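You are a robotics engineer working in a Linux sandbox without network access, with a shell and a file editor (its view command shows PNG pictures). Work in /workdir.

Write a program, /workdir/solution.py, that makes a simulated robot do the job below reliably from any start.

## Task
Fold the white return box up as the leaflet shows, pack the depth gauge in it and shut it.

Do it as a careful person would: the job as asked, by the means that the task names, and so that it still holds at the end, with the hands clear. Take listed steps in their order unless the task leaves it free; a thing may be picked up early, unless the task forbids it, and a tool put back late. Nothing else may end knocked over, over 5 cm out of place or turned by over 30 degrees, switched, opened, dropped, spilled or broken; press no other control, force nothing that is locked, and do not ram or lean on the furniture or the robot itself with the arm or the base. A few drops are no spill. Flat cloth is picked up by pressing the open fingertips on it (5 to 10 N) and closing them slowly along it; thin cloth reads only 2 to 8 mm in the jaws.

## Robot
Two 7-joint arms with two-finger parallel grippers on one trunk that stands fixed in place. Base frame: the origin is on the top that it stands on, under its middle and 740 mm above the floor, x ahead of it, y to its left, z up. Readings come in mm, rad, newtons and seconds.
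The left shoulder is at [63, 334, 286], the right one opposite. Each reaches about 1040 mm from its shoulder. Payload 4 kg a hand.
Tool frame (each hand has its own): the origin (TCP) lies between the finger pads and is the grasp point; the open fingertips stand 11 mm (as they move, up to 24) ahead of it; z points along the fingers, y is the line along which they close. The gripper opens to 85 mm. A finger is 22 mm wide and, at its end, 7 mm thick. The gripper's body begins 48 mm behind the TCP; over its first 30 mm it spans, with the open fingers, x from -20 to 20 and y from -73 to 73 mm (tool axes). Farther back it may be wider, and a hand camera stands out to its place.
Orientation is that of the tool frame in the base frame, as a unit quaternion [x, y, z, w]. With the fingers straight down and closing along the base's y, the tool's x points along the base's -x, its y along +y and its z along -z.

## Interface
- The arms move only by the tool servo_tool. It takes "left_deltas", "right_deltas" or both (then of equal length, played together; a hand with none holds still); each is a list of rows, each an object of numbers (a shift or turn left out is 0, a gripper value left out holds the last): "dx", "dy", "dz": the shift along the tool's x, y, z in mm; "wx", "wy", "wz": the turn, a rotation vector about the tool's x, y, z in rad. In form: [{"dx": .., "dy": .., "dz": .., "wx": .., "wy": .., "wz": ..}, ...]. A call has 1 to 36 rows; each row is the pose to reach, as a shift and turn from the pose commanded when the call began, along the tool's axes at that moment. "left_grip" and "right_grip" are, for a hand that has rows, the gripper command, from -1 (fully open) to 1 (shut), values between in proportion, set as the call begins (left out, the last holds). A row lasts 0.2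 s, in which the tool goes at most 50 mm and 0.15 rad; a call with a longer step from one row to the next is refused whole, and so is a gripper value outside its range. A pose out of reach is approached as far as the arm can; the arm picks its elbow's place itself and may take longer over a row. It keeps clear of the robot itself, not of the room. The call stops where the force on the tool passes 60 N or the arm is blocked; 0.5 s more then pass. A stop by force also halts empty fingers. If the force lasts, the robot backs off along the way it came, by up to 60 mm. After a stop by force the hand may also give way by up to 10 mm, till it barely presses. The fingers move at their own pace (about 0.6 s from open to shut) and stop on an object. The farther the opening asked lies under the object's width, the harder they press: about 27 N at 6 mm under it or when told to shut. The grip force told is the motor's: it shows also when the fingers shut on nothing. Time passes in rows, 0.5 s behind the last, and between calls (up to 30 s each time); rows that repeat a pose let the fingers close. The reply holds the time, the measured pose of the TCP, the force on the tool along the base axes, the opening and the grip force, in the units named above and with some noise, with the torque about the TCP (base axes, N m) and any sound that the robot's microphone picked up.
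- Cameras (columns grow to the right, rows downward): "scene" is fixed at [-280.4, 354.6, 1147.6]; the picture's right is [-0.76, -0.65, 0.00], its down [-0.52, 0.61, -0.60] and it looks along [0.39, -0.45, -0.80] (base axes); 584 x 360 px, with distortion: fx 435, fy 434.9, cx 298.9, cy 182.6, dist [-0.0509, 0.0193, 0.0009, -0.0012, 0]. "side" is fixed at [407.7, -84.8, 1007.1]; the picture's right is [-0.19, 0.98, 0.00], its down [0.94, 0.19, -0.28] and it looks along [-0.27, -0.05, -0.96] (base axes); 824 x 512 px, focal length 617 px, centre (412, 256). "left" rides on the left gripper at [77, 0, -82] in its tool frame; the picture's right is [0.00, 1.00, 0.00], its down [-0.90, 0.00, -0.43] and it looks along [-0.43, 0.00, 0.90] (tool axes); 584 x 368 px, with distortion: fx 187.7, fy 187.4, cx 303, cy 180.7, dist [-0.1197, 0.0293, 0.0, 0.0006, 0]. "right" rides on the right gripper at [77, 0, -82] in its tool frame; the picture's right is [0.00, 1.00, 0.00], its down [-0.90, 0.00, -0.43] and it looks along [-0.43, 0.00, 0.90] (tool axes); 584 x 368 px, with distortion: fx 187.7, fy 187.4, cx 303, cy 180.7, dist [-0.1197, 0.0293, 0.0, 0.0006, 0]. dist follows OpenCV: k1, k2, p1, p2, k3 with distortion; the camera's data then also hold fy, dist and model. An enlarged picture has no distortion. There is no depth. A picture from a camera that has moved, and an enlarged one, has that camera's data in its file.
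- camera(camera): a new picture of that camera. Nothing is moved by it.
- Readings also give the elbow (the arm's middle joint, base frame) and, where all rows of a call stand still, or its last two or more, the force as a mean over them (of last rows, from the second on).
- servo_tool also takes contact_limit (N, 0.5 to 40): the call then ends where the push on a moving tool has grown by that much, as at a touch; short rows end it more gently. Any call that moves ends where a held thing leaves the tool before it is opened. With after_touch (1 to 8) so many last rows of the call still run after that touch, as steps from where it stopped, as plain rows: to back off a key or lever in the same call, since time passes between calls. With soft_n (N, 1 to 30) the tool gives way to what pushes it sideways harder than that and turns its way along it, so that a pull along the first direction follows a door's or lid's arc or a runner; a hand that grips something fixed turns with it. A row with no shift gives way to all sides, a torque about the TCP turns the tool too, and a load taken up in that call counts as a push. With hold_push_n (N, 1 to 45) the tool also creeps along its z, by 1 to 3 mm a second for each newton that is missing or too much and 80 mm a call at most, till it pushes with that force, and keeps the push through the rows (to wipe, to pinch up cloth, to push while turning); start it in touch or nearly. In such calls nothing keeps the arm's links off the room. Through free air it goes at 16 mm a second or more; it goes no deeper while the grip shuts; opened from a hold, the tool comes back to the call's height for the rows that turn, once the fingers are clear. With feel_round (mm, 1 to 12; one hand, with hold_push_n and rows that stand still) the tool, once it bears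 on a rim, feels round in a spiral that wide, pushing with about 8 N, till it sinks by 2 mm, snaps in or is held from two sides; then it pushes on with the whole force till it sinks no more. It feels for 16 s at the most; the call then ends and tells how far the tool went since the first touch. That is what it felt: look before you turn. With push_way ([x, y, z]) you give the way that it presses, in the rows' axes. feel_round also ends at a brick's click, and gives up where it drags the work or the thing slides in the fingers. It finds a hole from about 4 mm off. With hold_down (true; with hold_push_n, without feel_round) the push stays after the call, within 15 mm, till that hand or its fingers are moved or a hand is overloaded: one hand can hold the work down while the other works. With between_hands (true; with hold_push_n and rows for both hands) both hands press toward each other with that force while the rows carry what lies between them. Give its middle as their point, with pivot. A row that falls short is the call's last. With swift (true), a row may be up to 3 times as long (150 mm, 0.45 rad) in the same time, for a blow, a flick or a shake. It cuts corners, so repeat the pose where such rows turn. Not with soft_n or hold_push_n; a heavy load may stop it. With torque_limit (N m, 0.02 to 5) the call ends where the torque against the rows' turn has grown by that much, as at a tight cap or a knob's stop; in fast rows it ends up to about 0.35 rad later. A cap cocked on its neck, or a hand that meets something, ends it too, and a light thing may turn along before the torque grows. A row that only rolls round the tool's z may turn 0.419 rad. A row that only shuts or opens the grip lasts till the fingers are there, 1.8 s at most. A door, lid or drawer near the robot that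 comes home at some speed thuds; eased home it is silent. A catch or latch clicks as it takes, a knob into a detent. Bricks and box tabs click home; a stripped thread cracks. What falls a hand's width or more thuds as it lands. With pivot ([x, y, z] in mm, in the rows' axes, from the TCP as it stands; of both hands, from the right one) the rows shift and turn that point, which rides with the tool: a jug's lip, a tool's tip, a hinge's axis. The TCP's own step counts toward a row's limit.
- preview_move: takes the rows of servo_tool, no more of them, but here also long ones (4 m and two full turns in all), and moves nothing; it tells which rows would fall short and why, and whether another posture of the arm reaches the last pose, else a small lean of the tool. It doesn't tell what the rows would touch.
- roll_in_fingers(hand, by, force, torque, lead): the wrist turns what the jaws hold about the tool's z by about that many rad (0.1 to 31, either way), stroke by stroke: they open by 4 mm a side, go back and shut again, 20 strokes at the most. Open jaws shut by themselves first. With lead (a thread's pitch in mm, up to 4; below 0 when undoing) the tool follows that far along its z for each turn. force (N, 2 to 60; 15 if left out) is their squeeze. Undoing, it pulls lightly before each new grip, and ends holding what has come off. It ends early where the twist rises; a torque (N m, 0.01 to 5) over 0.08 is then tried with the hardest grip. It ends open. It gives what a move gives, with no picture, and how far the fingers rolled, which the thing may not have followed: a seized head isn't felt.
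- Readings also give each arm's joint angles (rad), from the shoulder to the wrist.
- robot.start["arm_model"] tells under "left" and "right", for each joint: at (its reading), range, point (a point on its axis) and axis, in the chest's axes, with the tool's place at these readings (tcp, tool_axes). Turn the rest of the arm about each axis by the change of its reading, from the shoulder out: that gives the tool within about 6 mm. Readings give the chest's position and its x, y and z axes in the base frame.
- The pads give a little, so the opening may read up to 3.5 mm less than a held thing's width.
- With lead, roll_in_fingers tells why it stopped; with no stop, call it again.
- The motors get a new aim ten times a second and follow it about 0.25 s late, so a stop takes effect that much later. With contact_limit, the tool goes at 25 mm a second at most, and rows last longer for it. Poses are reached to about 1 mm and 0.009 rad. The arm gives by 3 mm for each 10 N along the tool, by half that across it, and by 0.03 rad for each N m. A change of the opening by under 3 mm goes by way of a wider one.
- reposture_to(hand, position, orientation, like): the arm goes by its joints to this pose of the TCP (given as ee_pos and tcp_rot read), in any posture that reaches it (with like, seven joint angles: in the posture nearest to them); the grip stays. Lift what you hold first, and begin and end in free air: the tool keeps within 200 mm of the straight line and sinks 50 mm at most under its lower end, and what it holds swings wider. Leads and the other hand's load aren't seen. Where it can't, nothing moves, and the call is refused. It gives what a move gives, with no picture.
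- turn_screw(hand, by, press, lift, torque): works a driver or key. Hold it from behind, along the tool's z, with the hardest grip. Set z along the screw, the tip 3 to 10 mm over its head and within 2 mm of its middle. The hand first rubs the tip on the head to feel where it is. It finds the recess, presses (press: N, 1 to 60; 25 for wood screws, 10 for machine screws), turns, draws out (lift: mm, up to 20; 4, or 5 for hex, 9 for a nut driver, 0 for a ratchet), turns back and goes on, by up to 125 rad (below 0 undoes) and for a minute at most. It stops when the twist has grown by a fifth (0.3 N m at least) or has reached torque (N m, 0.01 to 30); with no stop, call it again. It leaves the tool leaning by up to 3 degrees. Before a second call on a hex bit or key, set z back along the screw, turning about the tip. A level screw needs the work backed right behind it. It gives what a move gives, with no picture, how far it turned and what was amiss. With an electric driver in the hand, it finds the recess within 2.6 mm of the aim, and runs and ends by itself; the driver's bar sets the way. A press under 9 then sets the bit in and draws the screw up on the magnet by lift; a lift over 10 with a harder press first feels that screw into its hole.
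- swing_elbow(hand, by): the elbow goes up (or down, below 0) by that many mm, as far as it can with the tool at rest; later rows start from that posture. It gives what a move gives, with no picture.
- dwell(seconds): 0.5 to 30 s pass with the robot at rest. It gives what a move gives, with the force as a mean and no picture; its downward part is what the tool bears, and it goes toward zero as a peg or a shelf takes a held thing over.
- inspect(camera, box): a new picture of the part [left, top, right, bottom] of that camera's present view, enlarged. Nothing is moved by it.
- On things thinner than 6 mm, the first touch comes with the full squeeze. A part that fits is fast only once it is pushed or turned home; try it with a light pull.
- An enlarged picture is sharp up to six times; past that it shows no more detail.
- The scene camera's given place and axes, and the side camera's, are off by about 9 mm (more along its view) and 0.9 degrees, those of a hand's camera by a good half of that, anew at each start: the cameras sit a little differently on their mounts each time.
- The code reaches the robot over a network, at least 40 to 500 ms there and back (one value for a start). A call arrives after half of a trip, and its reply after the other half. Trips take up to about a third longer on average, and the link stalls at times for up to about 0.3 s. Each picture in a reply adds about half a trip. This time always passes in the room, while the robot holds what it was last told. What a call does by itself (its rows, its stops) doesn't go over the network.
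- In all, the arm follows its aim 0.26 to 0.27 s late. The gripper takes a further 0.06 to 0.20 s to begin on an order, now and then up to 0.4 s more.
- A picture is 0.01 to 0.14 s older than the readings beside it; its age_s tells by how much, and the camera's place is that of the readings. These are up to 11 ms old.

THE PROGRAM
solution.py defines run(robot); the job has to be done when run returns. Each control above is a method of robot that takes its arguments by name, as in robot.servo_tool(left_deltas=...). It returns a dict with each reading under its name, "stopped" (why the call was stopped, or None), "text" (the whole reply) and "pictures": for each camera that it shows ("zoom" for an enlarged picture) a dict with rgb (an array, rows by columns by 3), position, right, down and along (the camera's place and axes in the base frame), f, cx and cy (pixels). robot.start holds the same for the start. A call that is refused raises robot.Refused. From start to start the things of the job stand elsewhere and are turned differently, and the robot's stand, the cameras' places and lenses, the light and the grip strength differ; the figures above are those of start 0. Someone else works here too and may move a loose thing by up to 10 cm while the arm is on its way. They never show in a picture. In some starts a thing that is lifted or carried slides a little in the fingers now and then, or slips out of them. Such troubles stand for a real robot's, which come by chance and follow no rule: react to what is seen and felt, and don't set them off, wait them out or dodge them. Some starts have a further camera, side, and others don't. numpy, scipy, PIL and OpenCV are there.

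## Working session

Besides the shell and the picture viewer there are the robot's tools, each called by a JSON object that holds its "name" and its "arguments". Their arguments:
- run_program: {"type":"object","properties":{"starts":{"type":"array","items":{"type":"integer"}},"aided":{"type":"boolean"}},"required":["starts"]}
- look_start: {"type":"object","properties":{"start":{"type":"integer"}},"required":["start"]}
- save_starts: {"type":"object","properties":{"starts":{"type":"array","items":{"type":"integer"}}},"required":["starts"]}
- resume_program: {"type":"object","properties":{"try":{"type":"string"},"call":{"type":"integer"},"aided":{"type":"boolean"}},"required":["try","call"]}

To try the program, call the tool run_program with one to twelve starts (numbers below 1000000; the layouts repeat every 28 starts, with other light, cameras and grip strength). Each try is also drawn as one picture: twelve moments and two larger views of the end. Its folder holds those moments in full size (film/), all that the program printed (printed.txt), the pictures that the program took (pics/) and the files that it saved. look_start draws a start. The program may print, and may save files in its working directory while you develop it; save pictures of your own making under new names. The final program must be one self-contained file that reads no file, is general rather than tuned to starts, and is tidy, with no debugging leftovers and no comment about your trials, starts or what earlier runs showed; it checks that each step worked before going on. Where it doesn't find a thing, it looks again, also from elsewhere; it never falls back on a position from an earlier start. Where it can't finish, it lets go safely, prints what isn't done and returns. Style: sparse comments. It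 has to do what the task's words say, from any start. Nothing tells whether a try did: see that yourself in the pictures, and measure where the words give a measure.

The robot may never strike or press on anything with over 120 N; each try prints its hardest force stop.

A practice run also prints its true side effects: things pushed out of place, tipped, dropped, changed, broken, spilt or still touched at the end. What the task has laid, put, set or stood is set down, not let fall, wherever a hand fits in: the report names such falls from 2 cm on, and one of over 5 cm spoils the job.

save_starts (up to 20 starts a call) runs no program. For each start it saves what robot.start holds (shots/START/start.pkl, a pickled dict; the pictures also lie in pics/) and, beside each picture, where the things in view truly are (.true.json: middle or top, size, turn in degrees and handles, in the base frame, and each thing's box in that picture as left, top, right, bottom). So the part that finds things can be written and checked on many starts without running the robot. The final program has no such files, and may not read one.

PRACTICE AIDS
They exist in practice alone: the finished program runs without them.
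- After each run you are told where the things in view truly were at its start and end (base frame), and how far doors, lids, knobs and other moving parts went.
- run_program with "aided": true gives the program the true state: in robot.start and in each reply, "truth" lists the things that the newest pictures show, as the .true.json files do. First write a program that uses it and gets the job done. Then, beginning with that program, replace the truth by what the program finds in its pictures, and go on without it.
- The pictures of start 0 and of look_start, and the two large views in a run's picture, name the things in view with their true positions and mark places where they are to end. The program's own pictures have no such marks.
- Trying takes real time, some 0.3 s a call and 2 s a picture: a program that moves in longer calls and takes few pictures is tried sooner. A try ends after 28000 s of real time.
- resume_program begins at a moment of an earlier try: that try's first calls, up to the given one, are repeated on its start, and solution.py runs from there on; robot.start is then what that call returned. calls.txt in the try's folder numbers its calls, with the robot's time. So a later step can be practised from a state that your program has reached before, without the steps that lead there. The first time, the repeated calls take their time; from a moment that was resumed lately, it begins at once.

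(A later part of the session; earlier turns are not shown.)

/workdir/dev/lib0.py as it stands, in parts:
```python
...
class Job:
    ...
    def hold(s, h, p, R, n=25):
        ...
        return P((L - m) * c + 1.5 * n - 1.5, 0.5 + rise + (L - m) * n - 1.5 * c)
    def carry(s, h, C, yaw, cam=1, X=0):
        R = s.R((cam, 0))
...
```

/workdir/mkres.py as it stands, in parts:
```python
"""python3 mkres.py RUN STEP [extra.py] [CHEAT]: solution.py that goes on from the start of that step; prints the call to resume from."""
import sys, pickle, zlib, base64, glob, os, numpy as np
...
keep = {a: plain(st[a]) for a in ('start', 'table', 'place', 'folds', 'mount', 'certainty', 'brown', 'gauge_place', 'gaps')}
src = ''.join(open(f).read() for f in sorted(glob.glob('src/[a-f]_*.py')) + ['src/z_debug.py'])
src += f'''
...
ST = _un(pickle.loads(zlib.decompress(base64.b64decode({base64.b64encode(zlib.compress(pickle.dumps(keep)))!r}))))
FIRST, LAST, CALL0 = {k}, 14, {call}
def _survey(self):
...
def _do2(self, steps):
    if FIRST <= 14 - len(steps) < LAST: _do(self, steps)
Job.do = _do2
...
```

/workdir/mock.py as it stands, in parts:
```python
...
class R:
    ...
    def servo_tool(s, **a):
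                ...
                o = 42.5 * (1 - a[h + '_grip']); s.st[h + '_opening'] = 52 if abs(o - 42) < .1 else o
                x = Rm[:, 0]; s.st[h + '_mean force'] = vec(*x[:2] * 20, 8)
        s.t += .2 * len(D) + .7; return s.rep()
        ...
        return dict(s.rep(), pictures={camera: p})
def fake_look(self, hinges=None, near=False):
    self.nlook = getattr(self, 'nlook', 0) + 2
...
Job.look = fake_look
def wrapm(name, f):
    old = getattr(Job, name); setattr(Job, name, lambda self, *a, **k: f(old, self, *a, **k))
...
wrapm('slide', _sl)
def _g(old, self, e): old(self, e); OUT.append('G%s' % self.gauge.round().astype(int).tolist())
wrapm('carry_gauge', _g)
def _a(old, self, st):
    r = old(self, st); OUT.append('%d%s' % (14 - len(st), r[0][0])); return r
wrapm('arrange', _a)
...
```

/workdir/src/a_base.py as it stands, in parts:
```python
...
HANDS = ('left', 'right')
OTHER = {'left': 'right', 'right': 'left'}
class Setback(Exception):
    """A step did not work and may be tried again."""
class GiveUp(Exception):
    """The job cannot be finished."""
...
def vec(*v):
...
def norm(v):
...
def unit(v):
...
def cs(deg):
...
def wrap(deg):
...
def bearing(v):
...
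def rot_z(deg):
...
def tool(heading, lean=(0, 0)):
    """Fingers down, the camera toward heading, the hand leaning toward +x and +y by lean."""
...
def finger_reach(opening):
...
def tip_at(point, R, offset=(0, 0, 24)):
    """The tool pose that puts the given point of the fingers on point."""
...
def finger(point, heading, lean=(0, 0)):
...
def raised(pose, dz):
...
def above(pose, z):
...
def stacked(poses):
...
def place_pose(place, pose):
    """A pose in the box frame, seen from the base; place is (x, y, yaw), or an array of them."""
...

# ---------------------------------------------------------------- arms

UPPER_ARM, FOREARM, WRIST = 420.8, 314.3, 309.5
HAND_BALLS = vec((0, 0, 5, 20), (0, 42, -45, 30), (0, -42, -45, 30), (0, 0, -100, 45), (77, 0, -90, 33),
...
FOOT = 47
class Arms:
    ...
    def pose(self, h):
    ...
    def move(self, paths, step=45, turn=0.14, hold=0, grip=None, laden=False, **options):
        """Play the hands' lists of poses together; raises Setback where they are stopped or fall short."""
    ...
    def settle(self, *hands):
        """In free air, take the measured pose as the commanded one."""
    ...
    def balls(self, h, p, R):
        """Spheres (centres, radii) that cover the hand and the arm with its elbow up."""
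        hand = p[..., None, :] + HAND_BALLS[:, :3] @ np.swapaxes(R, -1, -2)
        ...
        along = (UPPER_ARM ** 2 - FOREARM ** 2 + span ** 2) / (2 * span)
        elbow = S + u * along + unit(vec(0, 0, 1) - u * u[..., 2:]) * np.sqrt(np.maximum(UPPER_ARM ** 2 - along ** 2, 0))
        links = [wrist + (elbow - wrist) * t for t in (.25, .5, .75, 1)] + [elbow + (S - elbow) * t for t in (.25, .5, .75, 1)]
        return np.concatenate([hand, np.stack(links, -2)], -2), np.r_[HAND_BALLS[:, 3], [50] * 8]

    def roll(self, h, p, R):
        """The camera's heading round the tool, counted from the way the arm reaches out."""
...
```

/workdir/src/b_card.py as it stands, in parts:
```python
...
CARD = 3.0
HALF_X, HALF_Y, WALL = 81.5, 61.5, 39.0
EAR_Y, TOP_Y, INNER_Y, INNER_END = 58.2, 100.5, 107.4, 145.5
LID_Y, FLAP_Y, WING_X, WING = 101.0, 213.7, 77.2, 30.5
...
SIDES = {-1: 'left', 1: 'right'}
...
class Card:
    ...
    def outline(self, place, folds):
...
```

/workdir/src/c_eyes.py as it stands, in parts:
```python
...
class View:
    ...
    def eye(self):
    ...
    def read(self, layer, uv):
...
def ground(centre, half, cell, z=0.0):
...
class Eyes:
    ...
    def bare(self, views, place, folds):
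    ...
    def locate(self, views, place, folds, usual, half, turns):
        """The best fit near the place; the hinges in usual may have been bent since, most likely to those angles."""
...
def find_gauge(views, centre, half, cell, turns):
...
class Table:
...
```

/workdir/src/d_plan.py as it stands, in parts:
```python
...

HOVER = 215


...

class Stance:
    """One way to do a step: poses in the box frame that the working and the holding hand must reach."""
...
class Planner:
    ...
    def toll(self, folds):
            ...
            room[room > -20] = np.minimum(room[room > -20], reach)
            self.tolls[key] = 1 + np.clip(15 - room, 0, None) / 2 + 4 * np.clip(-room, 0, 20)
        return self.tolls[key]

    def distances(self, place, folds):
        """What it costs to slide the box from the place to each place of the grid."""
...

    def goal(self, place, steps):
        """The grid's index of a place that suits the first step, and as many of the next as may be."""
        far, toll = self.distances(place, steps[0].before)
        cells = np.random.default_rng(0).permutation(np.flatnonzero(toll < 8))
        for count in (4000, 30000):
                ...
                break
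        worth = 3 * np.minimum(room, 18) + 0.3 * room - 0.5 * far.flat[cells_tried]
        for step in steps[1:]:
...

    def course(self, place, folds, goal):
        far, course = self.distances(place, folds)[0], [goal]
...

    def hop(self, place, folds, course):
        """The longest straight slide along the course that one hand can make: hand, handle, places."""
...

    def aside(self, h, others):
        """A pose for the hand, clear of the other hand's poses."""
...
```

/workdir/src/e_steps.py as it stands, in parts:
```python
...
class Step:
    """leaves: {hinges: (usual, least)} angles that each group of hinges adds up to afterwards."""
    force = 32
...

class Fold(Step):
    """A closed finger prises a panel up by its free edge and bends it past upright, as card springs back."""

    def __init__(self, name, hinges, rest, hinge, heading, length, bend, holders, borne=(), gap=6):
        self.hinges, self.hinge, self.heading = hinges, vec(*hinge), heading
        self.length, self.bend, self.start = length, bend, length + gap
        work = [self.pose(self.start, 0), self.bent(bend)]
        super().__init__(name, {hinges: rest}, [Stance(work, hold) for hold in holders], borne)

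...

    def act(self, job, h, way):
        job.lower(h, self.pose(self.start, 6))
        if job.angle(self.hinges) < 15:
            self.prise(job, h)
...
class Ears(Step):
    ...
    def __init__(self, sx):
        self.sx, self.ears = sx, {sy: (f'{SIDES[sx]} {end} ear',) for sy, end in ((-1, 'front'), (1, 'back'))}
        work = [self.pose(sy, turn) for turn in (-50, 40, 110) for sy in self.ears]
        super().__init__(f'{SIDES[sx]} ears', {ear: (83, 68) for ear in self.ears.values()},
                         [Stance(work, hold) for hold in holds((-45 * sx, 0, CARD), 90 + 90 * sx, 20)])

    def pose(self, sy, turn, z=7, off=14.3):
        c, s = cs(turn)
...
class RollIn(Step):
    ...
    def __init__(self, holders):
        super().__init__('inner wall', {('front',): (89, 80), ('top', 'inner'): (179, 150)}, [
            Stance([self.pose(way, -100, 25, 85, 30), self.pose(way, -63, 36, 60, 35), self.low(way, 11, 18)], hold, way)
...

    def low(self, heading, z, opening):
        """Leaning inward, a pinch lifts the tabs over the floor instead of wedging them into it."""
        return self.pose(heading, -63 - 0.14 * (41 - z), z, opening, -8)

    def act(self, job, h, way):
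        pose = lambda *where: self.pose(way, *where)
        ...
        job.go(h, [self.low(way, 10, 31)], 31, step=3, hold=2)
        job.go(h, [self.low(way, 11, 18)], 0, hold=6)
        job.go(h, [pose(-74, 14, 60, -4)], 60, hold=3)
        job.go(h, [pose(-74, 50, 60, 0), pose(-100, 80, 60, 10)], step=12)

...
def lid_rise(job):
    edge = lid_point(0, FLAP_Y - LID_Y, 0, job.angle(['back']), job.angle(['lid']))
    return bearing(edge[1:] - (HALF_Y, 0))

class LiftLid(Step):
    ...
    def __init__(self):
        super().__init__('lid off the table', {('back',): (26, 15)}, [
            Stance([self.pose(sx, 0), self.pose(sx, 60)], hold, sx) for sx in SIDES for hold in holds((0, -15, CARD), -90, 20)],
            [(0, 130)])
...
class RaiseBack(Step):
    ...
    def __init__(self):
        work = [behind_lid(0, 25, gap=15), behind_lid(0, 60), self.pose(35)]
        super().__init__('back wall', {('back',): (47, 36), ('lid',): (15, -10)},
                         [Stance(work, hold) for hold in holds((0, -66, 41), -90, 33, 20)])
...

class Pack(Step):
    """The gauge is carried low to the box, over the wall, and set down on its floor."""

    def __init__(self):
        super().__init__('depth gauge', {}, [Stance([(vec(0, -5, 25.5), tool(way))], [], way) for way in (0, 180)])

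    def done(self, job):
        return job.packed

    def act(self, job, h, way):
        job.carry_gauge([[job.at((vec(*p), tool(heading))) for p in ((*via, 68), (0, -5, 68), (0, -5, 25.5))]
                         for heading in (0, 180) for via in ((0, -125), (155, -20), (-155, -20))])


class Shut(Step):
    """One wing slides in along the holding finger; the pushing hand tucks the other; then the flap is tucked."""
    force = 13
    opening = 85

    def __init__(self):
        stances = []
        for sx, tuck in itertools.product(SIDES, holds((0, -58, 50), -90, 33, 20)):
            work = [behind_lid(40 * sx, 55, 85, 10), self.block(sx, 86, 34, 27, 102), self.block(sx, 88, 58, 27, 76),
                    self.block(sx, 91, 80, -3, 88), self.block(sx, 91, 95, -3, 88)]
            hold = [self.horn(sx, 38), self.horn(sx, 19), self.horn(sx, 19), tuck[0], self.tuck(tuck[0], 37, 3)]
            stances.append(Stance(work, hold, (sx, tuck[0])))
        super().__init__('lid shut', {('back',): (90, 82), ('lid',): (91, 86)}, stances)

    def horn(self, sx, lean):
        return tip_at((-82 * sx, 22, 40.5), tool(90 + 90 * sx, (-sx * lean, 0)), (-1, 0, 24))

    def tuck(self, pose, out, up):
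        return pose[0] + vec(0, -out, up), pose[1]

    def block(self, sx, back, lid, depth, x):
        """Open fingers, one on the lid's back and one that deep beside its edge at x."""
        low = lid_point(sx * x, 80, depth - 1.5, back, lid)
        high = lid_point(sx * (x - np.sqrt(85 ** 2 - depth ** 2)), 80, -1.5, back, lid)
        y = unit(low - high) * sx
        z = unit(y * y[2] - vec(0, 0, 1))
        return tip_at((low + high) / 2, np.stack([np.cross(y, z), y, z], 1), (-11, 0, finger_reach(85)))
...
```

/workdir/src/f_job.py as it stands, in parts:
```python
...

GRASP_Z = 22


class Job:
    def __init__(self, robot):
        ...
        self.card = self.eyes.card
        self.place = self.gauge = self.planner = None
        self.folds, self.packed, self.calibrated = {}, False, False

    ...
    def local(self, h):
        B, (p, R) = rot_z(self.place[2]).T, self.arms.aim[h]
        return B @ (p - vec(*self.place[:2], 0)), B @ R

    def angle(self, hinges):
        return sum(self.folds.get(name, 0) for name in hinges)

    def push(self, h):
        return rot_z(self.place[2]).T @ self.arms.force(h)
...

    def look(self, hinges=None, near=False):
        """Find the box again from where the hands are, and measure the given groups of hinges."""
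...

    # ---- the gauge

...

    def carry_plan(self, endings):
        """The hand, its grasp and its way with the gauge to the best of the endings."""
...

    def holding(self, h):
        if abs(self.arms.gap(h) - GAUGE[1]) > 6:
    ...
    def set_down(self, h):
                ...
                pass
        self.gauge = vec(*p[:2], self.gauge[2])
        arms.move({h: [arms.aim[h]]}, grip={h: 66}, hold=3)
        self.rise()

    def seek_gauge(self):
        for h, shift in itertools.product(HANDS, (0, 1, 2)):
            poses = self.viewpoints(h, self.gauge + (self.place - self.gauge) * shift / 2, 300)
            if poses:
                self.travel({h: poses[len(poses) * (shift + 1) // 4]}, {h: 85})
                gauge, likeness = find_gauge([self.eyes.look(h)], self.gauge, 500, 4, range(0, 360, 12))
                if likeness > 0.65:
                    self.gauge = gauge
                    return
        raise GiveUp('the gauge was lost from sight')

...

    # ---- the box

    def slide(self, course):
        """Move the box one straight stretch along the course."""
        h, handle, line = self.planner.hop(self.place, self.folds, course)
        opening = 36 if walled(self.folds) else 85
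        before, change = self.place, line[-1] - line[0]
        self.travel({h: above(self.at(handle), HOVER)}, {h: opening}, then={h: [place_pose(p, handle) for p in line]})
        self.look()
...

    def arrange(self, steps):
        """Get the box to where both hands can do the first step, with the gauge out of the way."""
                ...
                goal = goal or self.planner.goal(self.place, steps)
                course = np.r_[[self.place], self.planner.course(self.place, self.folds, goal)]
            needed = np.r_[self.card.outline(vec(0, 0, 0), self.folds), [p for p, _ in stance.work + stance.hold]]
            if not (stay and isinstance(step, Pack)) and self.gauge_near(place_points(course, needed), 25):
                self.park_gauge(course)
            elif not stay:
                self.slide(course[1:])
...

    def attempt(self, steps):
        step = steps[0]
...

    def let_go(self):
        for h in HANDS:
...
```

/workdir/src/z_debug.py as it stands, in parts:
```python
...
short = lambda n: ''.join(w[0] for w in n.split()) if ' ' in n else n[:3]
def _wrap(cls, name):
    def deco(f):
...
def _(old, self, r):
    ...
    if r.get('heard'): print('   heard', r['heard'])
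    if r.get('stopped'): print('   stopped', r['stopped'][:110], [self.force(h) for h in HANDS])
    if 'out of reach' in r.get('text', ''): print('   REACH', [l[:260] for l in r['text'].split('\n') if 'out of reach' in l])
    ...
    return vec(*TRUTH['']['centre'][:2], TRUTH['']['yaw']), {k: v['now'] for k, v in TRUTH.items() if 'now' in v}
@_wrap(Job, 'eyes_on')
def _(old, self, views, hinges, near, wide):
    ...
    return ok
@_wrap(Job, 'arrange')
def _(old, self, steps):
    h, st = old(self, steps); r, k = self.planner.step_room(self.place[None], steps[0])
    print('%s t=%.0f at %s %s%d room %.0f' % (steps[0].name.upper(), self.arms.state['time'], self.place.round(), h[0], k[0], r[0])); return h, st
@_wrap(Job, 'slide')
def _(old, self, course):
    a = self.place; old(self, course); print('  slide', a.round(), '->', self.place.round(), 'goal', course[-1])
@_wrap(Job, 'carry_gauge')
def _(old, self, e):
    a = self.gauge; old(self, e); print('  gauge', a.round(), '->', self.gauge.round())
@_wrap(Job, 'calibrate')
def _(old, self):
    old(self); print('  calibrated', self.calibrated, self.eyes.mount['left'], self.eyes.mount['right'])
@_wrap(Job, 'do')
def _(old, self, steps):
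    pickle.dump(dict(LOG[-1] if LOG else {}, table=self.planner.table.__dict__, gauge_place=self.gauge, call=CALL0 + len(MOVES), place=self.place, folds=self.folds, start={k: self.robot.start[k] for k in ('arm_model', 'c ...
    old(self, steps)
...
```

```bash
cd /workdir; python3 - <<'E'
import re
def sub(path, pairs):
    s = open(path).read()
    for a, b in pairs:
        if isinstance(a, tuple):
            i = s.index(a[0]); j = s.index(a[1], i) if a[1] else len(s); s = s[:i] + b + s[j:]
        else:
            assert s.count(a) == 1, (path, a, s.count(a)); s = s.replace(a, b)
    open(path, 'w').write(s)
open('ed.py', 'w').write('''def sub(path, pairs):
    s = open(path).read()
    for a, b in pairs:
        if isinstance(a, tuple):
            i = s.index(a[0]); j = s.index(a[1], i) if a[1] else len(s); s = s[:i] + b + s[j:]
        else:
            assert s.count(a) == 1, (path, a, s.count(a)); s = s.replace(a, b)
    open(path, 'w').write(s)
''')
sub('src/a_base.py', [
('''        """Spheres (centres, radii) that cover the hand and the arm with its elbow up."""''', '''        """Spheres (centres, radii) that cover the hand and the arm; the elbow is up, and leans as the wrist rolls."""'''),
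('''        elbow = S + u * along + unit(vec(0, 0, 1) - u * u[..., 2:]) * np.sqrt(np.maximum(UPPER_ARM ** 2 - along ** 2, 0))
''', '''        up, (c, s) = unit(vec(0, 0, 1) - u * u[..., 2:]), cs(0.17 * self.roll(h, p, R)[..., None])
        elbow = S + u * along + (up * c + np.cross(u, up) * s) * np.sqrt(np.maximum(UPPER_ARM ** 2 - along ** 2, 0))
''')])
sub('src/d_plan.py', [
('HOVER = 215\n', 'HOVER, GRASP_Z, CARRY_Z = 215, 22, 34\n'),
('class Stance:', '''def penalty(room):
    return np.clip(15 - room, 0, None) / 2 + 4 * np.clip(-room, 0, 20)


def nearest(grid, place):
    offset = grid - place
    return np.unravel_index((norm(offset[..., :2]) + 2 * abs(wrap(offset[..., 2]))).argmin(), grid.shape[:3])


def distances(toll, start):
    """What it costs to get from the start to each cell of a grid over x, y and turn."""
    far, strides = np.full(toll.shape, np.inf), norm(ground((0, 0), (1, 1), 1)[:, :, None] + np.outer((-1, 0, 1), (0, 0, 1)))
    far[start] = 0
    for _ in range(max(toll.shape) + 15):
        around = np.pad(np.pad(far, ((0, 0), (0, 0), (1, 1)), 'wrap'), ((1, 1), (1, 1), (0, 0)), 'edge')
        far = np.minimum(far, ndimage.grey_erosion(around, structure=-strides)[1:-1, 1:-1, 1:-1] + toll)
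    return far


def course(grid, far, goal):
    cells = [goal]
    while True:
        near = [(i, j, k % far.shape[2]) for i, j, k in np.array(cells[0]) + list(itertools.product((0, -1, 1), repeat=3))
                if 0 <= i < far.shape[0] and 0 <= j < far.shape[1]]
        at = min(near, key=lambda n: far[n])
        if not 0 < far[at] < far[cells[0]]:
            return np.array([grid[n] for n in cells])
        cells.insert(0, at)


class Stance:'''),
("self.tolls[key] = 1 + np.clip(15 - room, 0, None) / 2 + 4 * np.clip(-room, 0, 20)", "self.tolls[key] = penalty(room)"),
(("    def distances(self, place, folds):", "    def goal("), ""),
('''        far, toll = self.distances(place, steps[0].before)
        cells = np.random.default_rng(0).permutation(np.flatnonzero(toll < 8))''', '''        toll = self.toll(steps[0].before)
        far = distances(toll, nearest(self.grid, place))
        cells = np.random.default_rng(0).permutation(np.flatnonzero(toll < 7))'''),
("- 0.5 * far.flat[cells_tried]", "- 0.4 * far.flat[cells_tried]"),
(("    def course(self, place, folds, goal):", "    def hop("), '''    def box_course(self, place, folds, goal):
        return course(self.grid, distances(self.toll(folds), nearest(self.grid, place)), goal)

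'''),
("    def aside(self", '''    def carry(self, gauge, rim, endings):
        """The hand, its grasp and its low way with the gauge round the card's rim, to the best of the endings."""
        spots, options = ground((250, 0), (500, 800), 20, CARRY_Z)[:, :, None], []
        gap = lambda points: norm(spots[..., None, :2] - points[:, :2]).min(-1, initial=1e3)
        free = np.min([gap(rim[rim[:, 2] > 8]) - 60, gap(rim[rim[:, 2] > 45]) - 115, gap(self.arms.feet) - FOOT - 70,
                       self.table.inside(spots) - 10], 0)
        for h, S in self.arms.shoulder.items():
            room = np.minimum(free, self.room(h, (spots, rot_z(bearing(spots - S)) @ tool(0))))
            far = distances(penalty(room), nearest(spots, gauge))
            for (rank, ending), flip in itertools.product(enumerate(endings), (0, 180)):
                grasp, cell = (vec(*gauge[:2], GRASP_Z), tool(gauge[2] + flip)), nearest(spots, ending[0][0])
                track = np.r_[[grasp[0]], course(spots, far, cell)[:-1], [ending[0][0]]]
                rolls = np.linspace(self.arms.roll(h, *grasp), self.arms.roll(h, *ending[0]), len(track))
                way = [(vec(*p[:2], CARRY_Z), tool(bearing(p - S) + roll)) for p, roll in zip(track, rolls)]
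                centres, radii = self.arms.balls(h, *grasp)
                room = min(25, self.room(h, stacked([raised(grasp, 100), grasp] + way + ending)).min(),
                           (norm(centres[1:7, None] - rim) - radii[1:7, None]).min())
                options.append((room - far[cell] / 4 - abs(rolls[-1] - rolls[0]) / 60 - rank / 10, h, grasp, way, ending))
        return max(options, key=lambda o: o[0])[1:]

    def parking(self, gauge, places):
        """Poses that set the gauge down well away from these places of the box."""
        spots = ground((250, 0), (350, 700), 50, GRASP_Z + 0.5).reshape(-1, 3)
        room = np.min([norm(spots[:, None, :2] - places[:, :2]).min(1) - 330, self.table.inside(spots) - 50,
                       self.table.clearance(spots) - 110, norm(spots[:, None, :2] - self.arms.feet).min(1) - FOOT - 110], 0)
        reach = np.max([self.room(h, (spots, rot_z(bearing(spots - S)) @ tool(0))) for h, S in self.arms.shoulder.items()], 0)
        worth = np.minimum(np.minimum(room, 3 * reach), 60) - norm(spots[:, :2] - gauge[:2]) / 12
        return [(spot, tool(heading)) for spot in spots[np.argsort(-worth)[:40:4]] for heading in (-90, 0, 90)]

    def aside(self'''),
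])
sub('src/f_job.py', [
("GRASP_Z = 22\n\n\n", ""),
(("    def angle(self, hinges):", "    def push("), '''    def angle(self, hinge):
        return self.folds.get(hinge, 0)

    def rim(self):
        return self.card.outline(self.place, self.folds)

'''),
(("    def look(self, hinges=None", "    # ---- the gauge"), '''    def sight(self, usual, half, turns):
        """Fit the box to new pictures from both hands, if it shows clearly in them."""
        self.views = [self.eyes.look(h) for h in HANDS]
        fit = self.eyes.locate(self.views, self.place, self.folds, usual, half, turns)
        clear = fit.count >= 40 and fit.share > 0.18 and self.eyes.bare(self.views, fit.place, fit.folds) < 0.1
        if clear:
            self.place, self.folds = fit.place, fit.folds
        return clear

    def glance(self, usual=None):
        """Follow small shifts of the box while the hands are at it."""
        if not self.sight(usual or {}, 40, range(-15, 16, 3)) and self.eyes.bare(self.views, self.place, self.folds) > 0.15:
            raise Setback('the box is not where it was')

    def look(self, usual=None):
        """Find the box and the gauge again, and measure the hinges whose usual angles are given."""
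        nearer = sorted(HANDS, key=lambda h: norm(self.arms.shoulder[h][:2] - self.place[:2]))
        for retry in range(5):
            poses = self.viewpoints(nearer[retry % 2], self.place, 300) if retry > 1 else []
            if poses:
                self.travel({nearer[retry % 2]: poses[len(poses) * (retry - 1) // 4]})
            if self.sight(usual or {}, *((250, range(-180, 180, 4)) if retry else (130, range(-42, 43, 3)))):
                break
        else:
            raise GiveUp('the box was lost from sight')
        if not self.packed:
            self.spot_gauge(self.views, 180)

'''),
(("    def carry_plan(self", "    def holding("), '''    def spot_gauge(self, views, half):
        gauge, likeness = find_gauge(views, self.gauge, half, 3 if half < 250 else 4, range(0, 360, 10))
        if likeness > 0.7:
            self.gauge = gauge
        return likeness > 0.7

    def pick_gauge(self, h, grasp):
        """Come down over the gauge in stages, looking at each, and grip it by its long sides."""
        arms = self.arms
        for z, half in ((HOVER, 200), (110, 80)):
            arms.move({h: [above(grasp, z)]}, hold=2)
            arms.settle(h)
            view, before = self.eyes.look(h), self.gauge
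            rough, likeness = find_gauge([view], before, half, 3, range(0, 360, 10))
            if likeness < 0.6:
                self.seek_gauge()
                raise Setback('the gauge was not where it had been')
            self.gauge = find_gauge([view], rough, 76, 1, rough[2] + np.arange(-8, 9, 2))[0]
            turn = wrap(self.gauge[2] - before[2])
            if norm(self.gauge[:2] - before[:2]) > 30 or abs(turn) > 20:
                raise Setback('the gauge has been moved')
            grasp = vec(*self.gauge[:2], GRASP_Z), rot_z(turn) @ grasp[1]
        arms.move({h: [raised(grasp, 30)]}, step=15, hold=1)
        arms.move({h: [grasp]}, step=5, hold=1, contact_limit=8)
        arms.move({h: [grasp]}, grip={h: 42}, hold=4)
        return grasp

    def carry_gauge(self, endings, boxed=False):
        """Take the gauge along one of the endings, lists of poses that are tied to the box if boxed."""
        arms, before = self.arms, self.place
        h, grasp, way, ending = self.planner.carry(self.gauge, self.rim(), endings)
        self.travel({h: above(grasp, HOVER)}, {h: 80}, then={h: [grasp, *way, *ending, above(ending[-1], HOVER)]})
        grasp = self.pick_gauge(h, grasp)
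        twist = self.gauge[2] - bearing(grasp[1][:, 0])

        def bear(poses, step):
            self.holding(h)
            try:
                arms.move({h: poses}, step=step, turn=.1, hold=2, laden=True)
            finally:
                self.gauge = vec(*arms.aim[h][0][:2], twist + bearing(arms.aim[h][1][:, 0]))

        try:
            bear([raised(grasp, CARRY_Z - GRASP_Z)], 10)
            for k in range(1, len(way), 10):
                bear(way[k:k + 10], 30)
            if boxed:
                bear(ending[:1], 15)
                self.glance()
                ending = [self.at(box_pose(before, pose)) for pose in ending]
                bear(ending[:-1], 20)
            bear(ending[-1:], 6)
        finally:
            self.set_down(h)

'''),
("        self.gauge = vec(*p[:2], self.gauge[2])\n", ""),
(("    def seek_gauge(self):", "    # ---- the box"), '''    def seek_gauge(self):
        for h, shift in itertools.product(HANDS, (0, 1, 2)):
            poses = self.viewpoints(h, self.gauge + (self.place - self.gauge) * shift / 2, 300)
            if poses:
                self.travel({h: poses[len(poses) * (shift + 1) // 4]}, {h: 85})
                if self.spot_gauge([self.eyes.look(h)], 500):
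                    return
        raise GiveUp('the gauge was lost from sight')

'''),
('''        B, (p, R) = rot_z(self.place[2]).T, self.arms.aim[h]
        return B @ (p - vec(*self.place[:2], 0)), B @ R
''', '''        return box_pose(self.place, self.arms.aim[h])
'''),
("then={h: [place_pose(p, handle) for p in line]})", "then={h: swept + [above(swept[-1], HOVER)]})"),
("        before, change = self.place, line[-1] - line[0]\n", "        before, change, swept = self.place, line[-1] - line[0], [place_pose(p, handle) for p in line]\n"),
("self.planner.course(self.place", "self.planner.box_course(self.place"),
("                self.park_gauge(course)\n", "                self.carry_gauge([[pose] for pose in self.planner.parking(self.gauge, course)])\n                self.look()\n"),
(("    def attempt(self", "    def let_go("), '''    def prepare(self, steps):
        """Bring the hands over the box and hold it down; gives the working hand and its way to work."""
        step = steps[0]
        h, stance = self.arrange(steps)
        g = OTHER[h]
        if stance.hold:
            before = self.place
            self.travel({h: above(self.at(stance.work[0]), HOVER), g: above(self.at(stance.hold[0]), HOVER)}, {h: step.opening, g: 0})
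            self.look()
            if norm(wrap(self.place - before)) > 12:
                raise Setback('the box has been moved')
        if step.force:
            self.press(g, stance.hold[0], step.force)
            self.glance()
        return h, stance.way

    def do(self, steps):
        step = steps[0]
        for _ in range(6):
            begun = False
            try:
                h, way = self.prepare(steps)
                begun = True
                step.act(self, h, way)
            except Setback as why:
                print(f'{step.name}: {why}')
            self.let_go()
            self.look(step.usual if begun else None)
            if begun and step.done(self):
                return
        raise GiveUp(f'{step.name} did not work')

'''),
("        self.place = self.gauge = self.planner = None\n", "        self.place = self.gauge = self.planner = self.views = None\n"),
])
s = open('src/f_job.py').read()
s = s.replace("def slide(self, course):", "def slide(self, places):").replace('along the course."""\n        h, handle, line = self.planner.hop(self.place, self.folds, course)', 'along these places."""\n        h, handle, line = self.planner.hop(self.place, self.folds, places)')
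i, j = s.index("    def arrange("), s.index("    def prepare(")
s = s[:i] + re.sub(r'(?<![_\w])course\b', 'places', s[i:j]) + s[j:]
open('src/f_job.py', 'w').write(s)
s = open('src/d_plan.py').read()
i, j = s.index("    def hop("), s.index("    def carry(")
s = s[:i] + re.sub(r'(?<![_\w])course\b', 'places', s[i:j]).replace('along the places that one hand can make: hand, handle, places', 'along the places that one hand can make: hand, handle and line') + s[j:]
open('src/d_plan.py', 'w').write(s)
sub('src/a_base.py', [("\n\n# ---------------------------------------------------------------- arms", '''

def box_pose(place, pose):
    B = rot_z(place[2]).T
    return B @ (pose[0] - place * vec(1, 1, 0)), B @ pose[1]


# ---------------------------------------------------------------- arms''')])

sub('src/e_steps.py', [
(('    """leaves: {hinges', "class Fold("), '''    """leaves: {hinge: (usual, least)}, the angles at which the step leaves the hinges that it bends."""
    force = 32
    opening = 0

    def __init__(self, name, leaves, stances, borne=()):
        self.name, self.leaves = name, leaves
        self.usual = {hinge: usual for hinge, (usual, _) in leaves.items()}
        self.choices = list(itertools.product(HANDS, stances))
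        self.borne = vec(*[(x, y, 0) for x, y in ((0, 0), *borne)])
        self.before = self.after = {}

    def done(self, job):
        return all(job.angle(hinge) >= least for hinge, (_, least) in self.leaves.items())


def holds(point, heading, lean, sways=(0, 15, -15)):
    """Poses that press on the point, leaning away toward heading and swaying to its left."""
    c, s = cs(heading)
    return [[finger(point, heading, (lean * c - k * s, lean * s + k * c))] for k in sways]


'''),
('''    def __init__(self, name, hinges, rest, hinge, heading, length, bend, holders, borne=(), gap=6):
        self.hinges, self.hinge, self.heading = hinges, vec(*hinge), heading''', '''    def __init__(self, name, leaves, hinge, heading, length, bend, holders, borne=(), gap=6):
        self.panel, self.hinge, self.heading = next(iter(leaves)), vec(*hinge), heading'''),
("super().__init__(name, {hinges: rest}, [", "super().__init__(name, leaves, ["),
("job.angle(self.hinges)", "job.angle(self.panel)"),
("{sy: (f'{SIDES[sx]} {end} ear',) for", "{sy: f'{SIDES[sx]} {end} ear' for"),
("{ear: (83, 68) for", "{ear: (82, 68) for"),
("90 + 90 * sx, 20)])\n\n    def pose(self, sy", "90 + 90 * sx, 26)])\n\n    def pose(self, sy"),
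("{('front',): (89, 80), ('top', 'inner'): (179, 150)}", "{'front': (89, 80), 'top': (82, 55), 'inner': (97, 70)}"),
(("    def low(self, heading, z, opening):", "    def act(self, job, h, way):\n        pose = lambda"), '''    def low(self, heading, z, opening):
        """Leaning inward, a pinch lifts the tabs over the floor instead of wedging them into it."""
        return self.pose(heading, -63 - 0.14 * (41 - z), z, opening, -8)

'''),
('''        job.go(h, [self.low(way, 11, 18)], 0, hold=6)
        job.go(h, [pose(-74, 14, 60, -4)], 60, hold=3)
''', '''        job.arms.heard = ''
        for x in (0, -35, 35):
            along = lambda p: (p[0] + vec(x, 0, 0), p[1])
            if x:
                job.go(h, [along(pose(-74, 14, 60, -4))], step=10, hold=1)
                job.go(h, [along(self.low(way, 10, 31))], 31, hold=3)
            job.go(h, [along(self.low(way, 11, 18))], 0, hold=6)
            job.go(h, [along(pose(-74, 14, 60, -4))], 60, hold=3)
            if job.arms.heard.count('click') != 1:
                break
'''),
("job.angle(['back']), job.angle(['lid']))\n    return bearing", "job.angle('back'), job.angle('lid'))\n    return bearing"),
("{('back',): (26, 15)}", "{'back': (23, 13)}"),
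("for hold in holds((0, -15, CARD), -90, 20)],", "for hold in holds((0, -15, CARD), -90, 24, (-15 * sx, 0))],"),
("{('back',): (47, 36), ('lid',): (15, -10)}", "{'back': (46, 36), 'lid': (14, -10)}"),
(("class Pack(Step):", None), '''class Pack(Step):
    """The gauge is carried low to the box, over the wall, and set down on its floor."""
    force = 0

    def __init__(self):
        super().__init__('depth gauge', {}, [Stance([(vec(0, -5, 25.5), tool(way))], [], way) for way in (0, 180)])

    def act(self, job, h, way):
        job.carry_gauge([[job.at((vec(*p), tool(heading))) for p in ((*via, 70), (0, -5, 70), (0, -5, 25.5))]
                         for heading in (0, 180) for via in ((0, -140), (160, -25), (-160, -25))], boxed=True)

    def done(self, job):
        if not job.spot_gauge(job.views, 180):
            job.seek_gauge()
        x, y, _ = box_pose(job.place, (job.gauge, np.eye(3)))[0]
        job.packed = abs(x) < 45 and abs(y) < 35
        return job.packed


class TuckWings(Step):
    """One wing slides in along the leaning finger that holds the box; the hand that lowers the lid tucks the other."""
    force = 13
    opening = 85

    def __init__(self):
        stances = [Stance([behind_lid(40 * sx, 55, 85, 10), self.block(sx, 86, 34, 27, 102), self.block(sx, 88, 58, 27, 76),
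                           self.block(sx, 88, 70, -3, 88)], [self.horn(sx, 38), self.horn(sx, 19)], sx) for sx in SIDES]
        super().__init__('wings', {'back': (86, 72), 'lid': (54, 38), 'left wing': (84, 74), 'right wing': (84, 74)}, stances)

    def horn(self, sx, lean):
        return tip_at((-82 * sx, 22, 40.5), tool(90 + 90 * sx, (-sx * lean, 0)), (-1, 0, 24))

    def block(self, sx, back, lid, depth, x):
        """Open fingers, one on the lid's back and one that deep beside its edge at x."""
        low = lid_point(sx * x, 80, depth - 1.5, back, lid)
        high = lid_point(sx * (x - np.sqrt(85 ** 2 - depth ** 2)), 80, -1.5, back, lid)
        y = unit(low - high) * sx
        z = unit(y * y[2] - vec(0, 0, 1))
        return tip_at((low + high) / 2, np.stack([np.cross(y, z), y, z], 1), (-11, 0, finger_reach(85)))

    def act(self, job, h, sx):
        g, rise = OTHER[h], lid_rise(job)
        block = lambda *where: self.block(sx, *where)
        job.lower(h, behind_lid(40 * sx, rise - 3, 85, 10))
        job.go(h, [behind_lid(40 * sx, t, 85) for t in np.linspace(rise, 90, 8)], step=10)
        job.go(h, [block(83, 30, 0, 100)], step=6, hold=2)
        sunk = job.sunk(g, self.horn(sx, 38))
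        horn = lambda lean: (self.horn(sx, lean)[0] + sunk, self.horn(sx, lean)[1])
        job.go(g, [horn(lean) for lean in (33, 28, 23, 19)], turn=.05, hold=2)
        job.go(h, [block(86, 34, 0, 102), block(86, 34, 27, 102)], step=5, hold=1)
        job.go(h, [block(86, 34, 27, 76)], step=3, hold=2)
        for lids in ((40, 46), (52, 58)):
            job.go(h, [block(88, t, 27, 76) for t in lids], step=4, hold=2)
            if job.push(h)[2] > 12:
                raise Setback('a wing stands on the wall')
        job.go(h, [block(88, 58, 27, 88), block(88, 58, -3, 88), block(88, 64, -3, 88)], step=4, hold=1)
        out = raised(self.horn(sx, 19), 5)
        job.go(g, [out, (out[0] + vec(-40 * sx, 0, 15), out[1])], step=5, hold=1)
        job.go(h, [block(88, 68, -3, 88), block(88, 50, -8, 88)], step=4, hold=1)


class TuckFlap(Step):
    """One finger lowers the lid while the other bends the flap in behind the front wall; then the lid is pressed home."""
    force = 0

    def __init__(self):
        stances = []
        for sway in (0, 15, -15):
            R = tool(-90, (sway, -30))
            stances.append(Stance([self.on_lid(87, tilt) for tilt in (40, 12, -4)],
                                  [self.on_flap(R, 87, 23, 70, 14), self.on_flap(R, 87, 12, 103)], R))
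        super().__init__('flap and lid', {'back': (90, 83), 'lid': (91, 84), 'flap': (88, 70)}, stances)

    def on_lid(self, back, tilt):
        return tip_at(lid_point(0, 58, -1.5, back, 180 - back - tilt), tool(90, (0, 30)), (11, 0, 24))

    def on_flap(self, R, back, tilt, bend, gap=0):
        """The finger's corner on the flap's outer face, and above the wall, with the lid at that tilt from level."""
        hinge, (c, s) = lid_point(0, FLAP_Y - LID_Y, 0, back, 180 - back - tilt), cs(bend - tilt)
        return tip_at(hinge + min(19, (hinge[2] - 56) / s) * vec(0, -c, -s) + (1.5 + gap) * vec(0, -s, c), R, (-11, 0, 24))

    def tilt(self, job):
        return 180 - job.angle('back') - job.angle('lid')

    def tuck(self, job, h, R):
        g, back, bend = OTHER[h], job.angle('back'), min(job.angle('flap'), 70)
        job.go(h, [self.on_lid(back, t) for t in (30, 23)], step=4, hold=2)
        job.lower(g, self.on_flap(R, back, 23, bend, 14))
        job.glance({'lid': 157 - back})
        back = job.angle('back')
        job.go(g, [self.on_flap(R, back, 23, t) for t in np.linspace(bend, 103, 5)], step=3, hold=1)
        tilts = (21, 19, 17, 15, 13, 12)
        job.arms.move({h: [job.at(self.on_lid(back, t)) for t in tilts], g: [job.at(self.on_flap(R, back, t, 103)) for t in tilts]}, hold=3)
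        blocked = job.push(h)[2] > 10
        job.go(g, [raised(self.on_flap(R, back, 12, 103, gap), gap / 2) for gap in (10, 45)], step=6, hold=2)
        job.glance({'lid': 168 - back, 'flap': 95})
        if blocked or job.angle('flap') < 82:
            raise Setback('the flap did not go in')

    def act(self, job, h, R):
        tilt = self.tilt(job)
        job.lower(h, self.on_lid(job.angle('back'), tilt + 10))
        if tilt > 15 or job.angle('flap') < 80:
            self.tuck(job, h, R)
        job.go(h, [self.on_lid(89, 6), self.on_lid(91, 0), self.on_lid(91, -5)], step=2, hold=10)
        job.go(h, [self.on_lid(91, 10)], step=3)

    def done(self, job):
        return super().done(job) and self.tilt(job) < 3.5


def leaflet():
    """The steps in their order; the top, wings and flap are creased while they still lie flat."""
    front_holds = holds((0, 42, CARD), 90, 24)
    steps = [Fold(f'{side} side', {f'{side} side': (82, 70), f'{side} front ear': (-12, -90), f'{side} back ear': (-12, -90)},
                  (sx * HALF_X, 0), 90 - 90 * sx, WALL, 166, holds((-45 * sx, 0, CARD), 90 + 90 * sx, 24)) for sx, side in SIDES.items()]
    steps += [Ears(1), Ears(-1),
              Fold('crease of the top', {'top': (73, 55)}, (0, -TOP_Y), -90, INNER_END - TOP_Y, 148, front_holds, [(-40, -100), (40, -100)]),
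              Fold('front wall', {'front': (45, 36)}, (0, -HALF_Y), -90, WALL + 1.5, 90, front_holds, gap=24),
              RollIn(holds((0, 42, CARD), 90, 28))]
    steps += [Fold(f'crease of the {side} wing', {f'{side} wing': (61, 50)}, (sx * WING_X, 150), 90 - 90 * sx, WING, 120,
                   holds((-42 * sx, 150, CARD), 90 + 90 * sx, 20), [(-60, 190), (60, 190), (-60, 110), (60, 110)])
              for sx, side in SIDES.items()]
    steps += [Fold('crease of the flap', {'flap': (68, 56)}, (0, FLAP_Y), 90, 31, 130, holds((0, 128, CARD), -90, 30),
                   [(-40, 205), (40, 205)]),
              LiftLid(), RaiseBack(), Pack(), TuckWings(), TuckFlap()]
    folds = {}
    for step in steps:
        step.before = folds
        step.after = folds = {**folds, **step.usual}
    return steps
'''),
])
sub('src/z_debug.py', [
(("@_wrap(Job, 'eyes_on')", "@_wrap(Job, 'arrange')"), '''@_wrap(Job, 'sight')
def _(old, self, usual, half, turns):
    before = self.place.copy(), dict(self.folds); near = half < 100
    ok = old(self, usual, half, turns); tp, tf = true_state(); views = self.views
    LOG.append(dict(views=[(v.index, v.hand) for v in views], before=before, usual=usual, half=half, turns=turns, near=near, ok=ok, place=self.place, folds=dict(self.folds), truth=(tp, tf), gauge=TRUTH.get('depth gauge'),
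                    mount=dict(self.eyes.mount), certainty=self.eyes.certainty, brown=dict(self.eyes.brown), time=self.arms.state['time'], poses={h: self.arms.pose(h) for h in HANDS}, gaps={h: self.arms.gap(h) for h in HANDS}))
    pickle.dump(LOG, open('log.pkl', 'wb')); pickle.dump(MOVES, open('moves.pkl', 'wb'))
    if tp is None:
        if usual or not ok: print('  L%d' % (len(LOG) - 1), '' if ok else 'FAILED', *['%s %.0f' % (short(n), self.angle(n)) for n in usual if usual[n] > 0])
        return ok
    e = wrap(self.place - tp); bad = ['%s %.0f/%.0f' % (short(n), self.angle(n), a) for n, a in tf.items() if abs(self.angle(n) - a) > 14 or usual.get(n, 0) > 0]
    if usual or not ok or abs(e).max() > 2.2 or bad: print('  L%d%s' % (len(LOG) - 1, 'n' * near), '' if ok else 'FAILED', e if abs(e).max() > 1.5 else '', *bad, 'tilt %d' % TRUTH['']['tilt'] if TRUTH['']['tilt'] else '')
    if CHEAT:
        self.folds.update({n: a for n, a in tf.items() if abs(self.angle(n) - a) > 6})
        if abs(e).max() > 2.5: self.place = tp
        return True
    return ok
'''),
("    print('%s t=%.0f at %s %s%d room %.0f' % (steps[0].name.upper(), self.arms.state['time'], self.place.round(), h[0], k[0], r[0])); return h, st", "    print('%d %s t%.0f %s %s%d r%.0f' % (len(STEPS) - len(steps), steps[0].name.upper().replace('CREASE OF THE ', ''), self.arms.state['time'], I(self.place), h[0], k[0], r[0])); return h, st"),
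("print('  slide', a.round(), '->', self.place.round(), 'goal', course[-1])", "print('  >', I(self.place))"),
("def _(old, self, e):\n    a = self.gauge; old(self, e); print('  gauge', a.round(), '->', self.gauge.round())", "def _(old, self, e, **k):\n    a = self.gauge; old(self, e, **k); print('  gauge', I(a), '->', I(self.gauge))"),
("    old(self); print('  calibrated', self.calibrated, self.eyes.mount['left'], self.eyes.mount['right'])", "    old(self)\n    if not self.calibrated: print('  not calibrated')"),
("len(leaflet()) - len(steps)", "len(STEPS) - len(steps)"),
("def _wrap(cls, name):", "STEPS = leaflet()\nI = lambda v: ','.join('%.0f' % x for x in v)\ndef _wrap(cls, name):"),
("print('   stopped', r['stopped'][:110], [self.force(h) for h in HANDS])", "print('   stop', r['stopped'][11:90].split('; the comm')[0], *[I(vec(*r[h + '_contact_force'])) for h in HANDS], *MOVES[-1]['by'][-2:])"),
])
sub('mkres.py', [("{k}, 14, {call}", "{k}, 15, {call}"), ("14 - len(steps)", "15 - len(steps)")])
sub('mock.py', [(("def fake_look", "def wrapm"), '''def fake_sight(self, usual, half, turns):
    self.nlook = getattr(self, 'nlook', 0) + 2; self.views = []
    self.folds = {**self.folds, **usual}; return True
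Job.sight = fake_sight
'''), ("def _g(old, self, e): old(self, e);", "def _g(old, self, e, **k): old(self, e, **k);"), ("14 - len(st)", "15 - len(st)"), ("vec(*x[:2] * 20, 8)", "vec(*x[:2] * 20, 8)")])
E
cat t6.py; python3 t6.py; (OMP_NUM_THREADS=1 python3 mock.py 2 24 > /tmp/a.txt 2>&1 & OMP_NUM_THREADS=1 python3 mock.py 20 0 > /tmp/b.txt 2>&1; wait); cat /tmp/a.txt /tmp/b.txt
```

```text
exec(open('/workdir/dv.py').read())
def hh(a,b):
    A=a[0]+HAND_BALLS[:,:3]@a[1].T; B=b[0]+HAND_BALLS[:,:3]@b[1].T
    G=norm(A[:,None]-B)-HAND_BALLS[:,3,None]-HAND_BALLS[:,3]; return round(G.min()), tuple(map(int,np.unravel_index(G.argmin(),G.shape)))
if __name__=='__main__':
  for st in leaflet():
    print(st.name)
    for h,s in st.choices[:len(st.choices)//2]:
        if s.hold: print('   ',s.way if not isinstance(s.way,tuple) else s.way[0],[hh(a,b) for a,b in zip(s.work,s.hold+s.hold[-1:]*9)], 'rise', min(hh(raised(s.work[-1],z),s.hold[-1]) for z in range(0,200,10)), 'hover', hh(above(s.work[0],HOVER),s.hold[0]), hh(above(s.work[0],HOVER),above(s.hold[0],HOVER)))
Traceback (most recent call last):
  File "/workdir/mock.py", line 68, in <module>
    OUT = []; r = R(n); t = time.time(); run(r)
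                                         ~~~^^^
  File "/workdir/src/f_job.py", line 326, in run
    job, steps = Job(robot), leaflet()
                             ~~~~~~~^^
  File "/workdir/src/e_steps.py", line 315, in leaflet
    LiftLid(), RaiseBack(), Pack(), TuckWings(), TuckFlap()]
               ~~~~~~~~~^^
  File "/workdir/src/e_steps.py", line 177, in __init__
    [Stance(work, hold) for hold in holds((0, -66, 41), -90, 33, 20)])
                                    ~~~~~^^^^^^^^^^^^^^^^^^^^^^^^^^^
  File "/workdir/src/e_steps.py", line 24, in holds
    return [[finger(point, heading, (lean * c - k * s, lean * s + k * c))] for k in sways]
                                                                                    ^^^^^
TypeError: 'int' object is not iterable
Traceback (most recent call last):
  File "/workdir/mock.py", line 68, in <module>
    OUT = []; r = R(n); t = time.time(); run(r)
                                         ~~~^^^
  File "/workdir/src/f_job.py", line 326, in run
    job, steps = Job(robot), leaflet()
                             ~~~~~~~^^
  File "/workdir/src/e_steps.py", line 315, in leaflet
    LiftLid(), RaiseBack(), Pack(), TuckWings(), TuckFlap()]
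               ~~~~~~~~~^^
  File "/workdir/src/e_steps.py", line 177, in __init__
    [Stance(work, hold) for hold in holds((0, -66, 41), -90, 33, 20)])
                                    ~~~~~^^^^^^^^^^^^^^^^^^^^^^^^^^^
  File "/workdir/src/e_steps.py", line 24, in holds
    return [[finger(point, heading, (lean * c - k * s, lean * s + k * c))] for k in sways]
                                                                                    ^^^^^
TypeError: 'int' object is not iterableTraceback (most recent call last):
  File "/workdir/t6.py", line 6, in <module>
    for st in leaflet():
              ~~~~~~~^^
  File "/workdir/src/e_steps.py", line 315, in leaflet
    LiftLid(), RaiseBack(), Pack(), TuckWings(), TuckFlap()]
               ~~~~~~~~~^^
  File "/workdir/src/e_steps.py", line 177, in __init__
    [Stance(work, hold) for hold in holds((0, -66, 41), -90, 33, 20)])
                                    ~~~~~^^^^^^^^^^^^^^^^^^^^^^^^^^^
  File "/workdir/src/e_steps.py", line 24, in holds
    return [[finger(point, heading, (lean * c - k * s, lean * s + k * c))] for k in sways]
                                                                                    ^^^^^
TypeError: 'int' object is not iterable
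```

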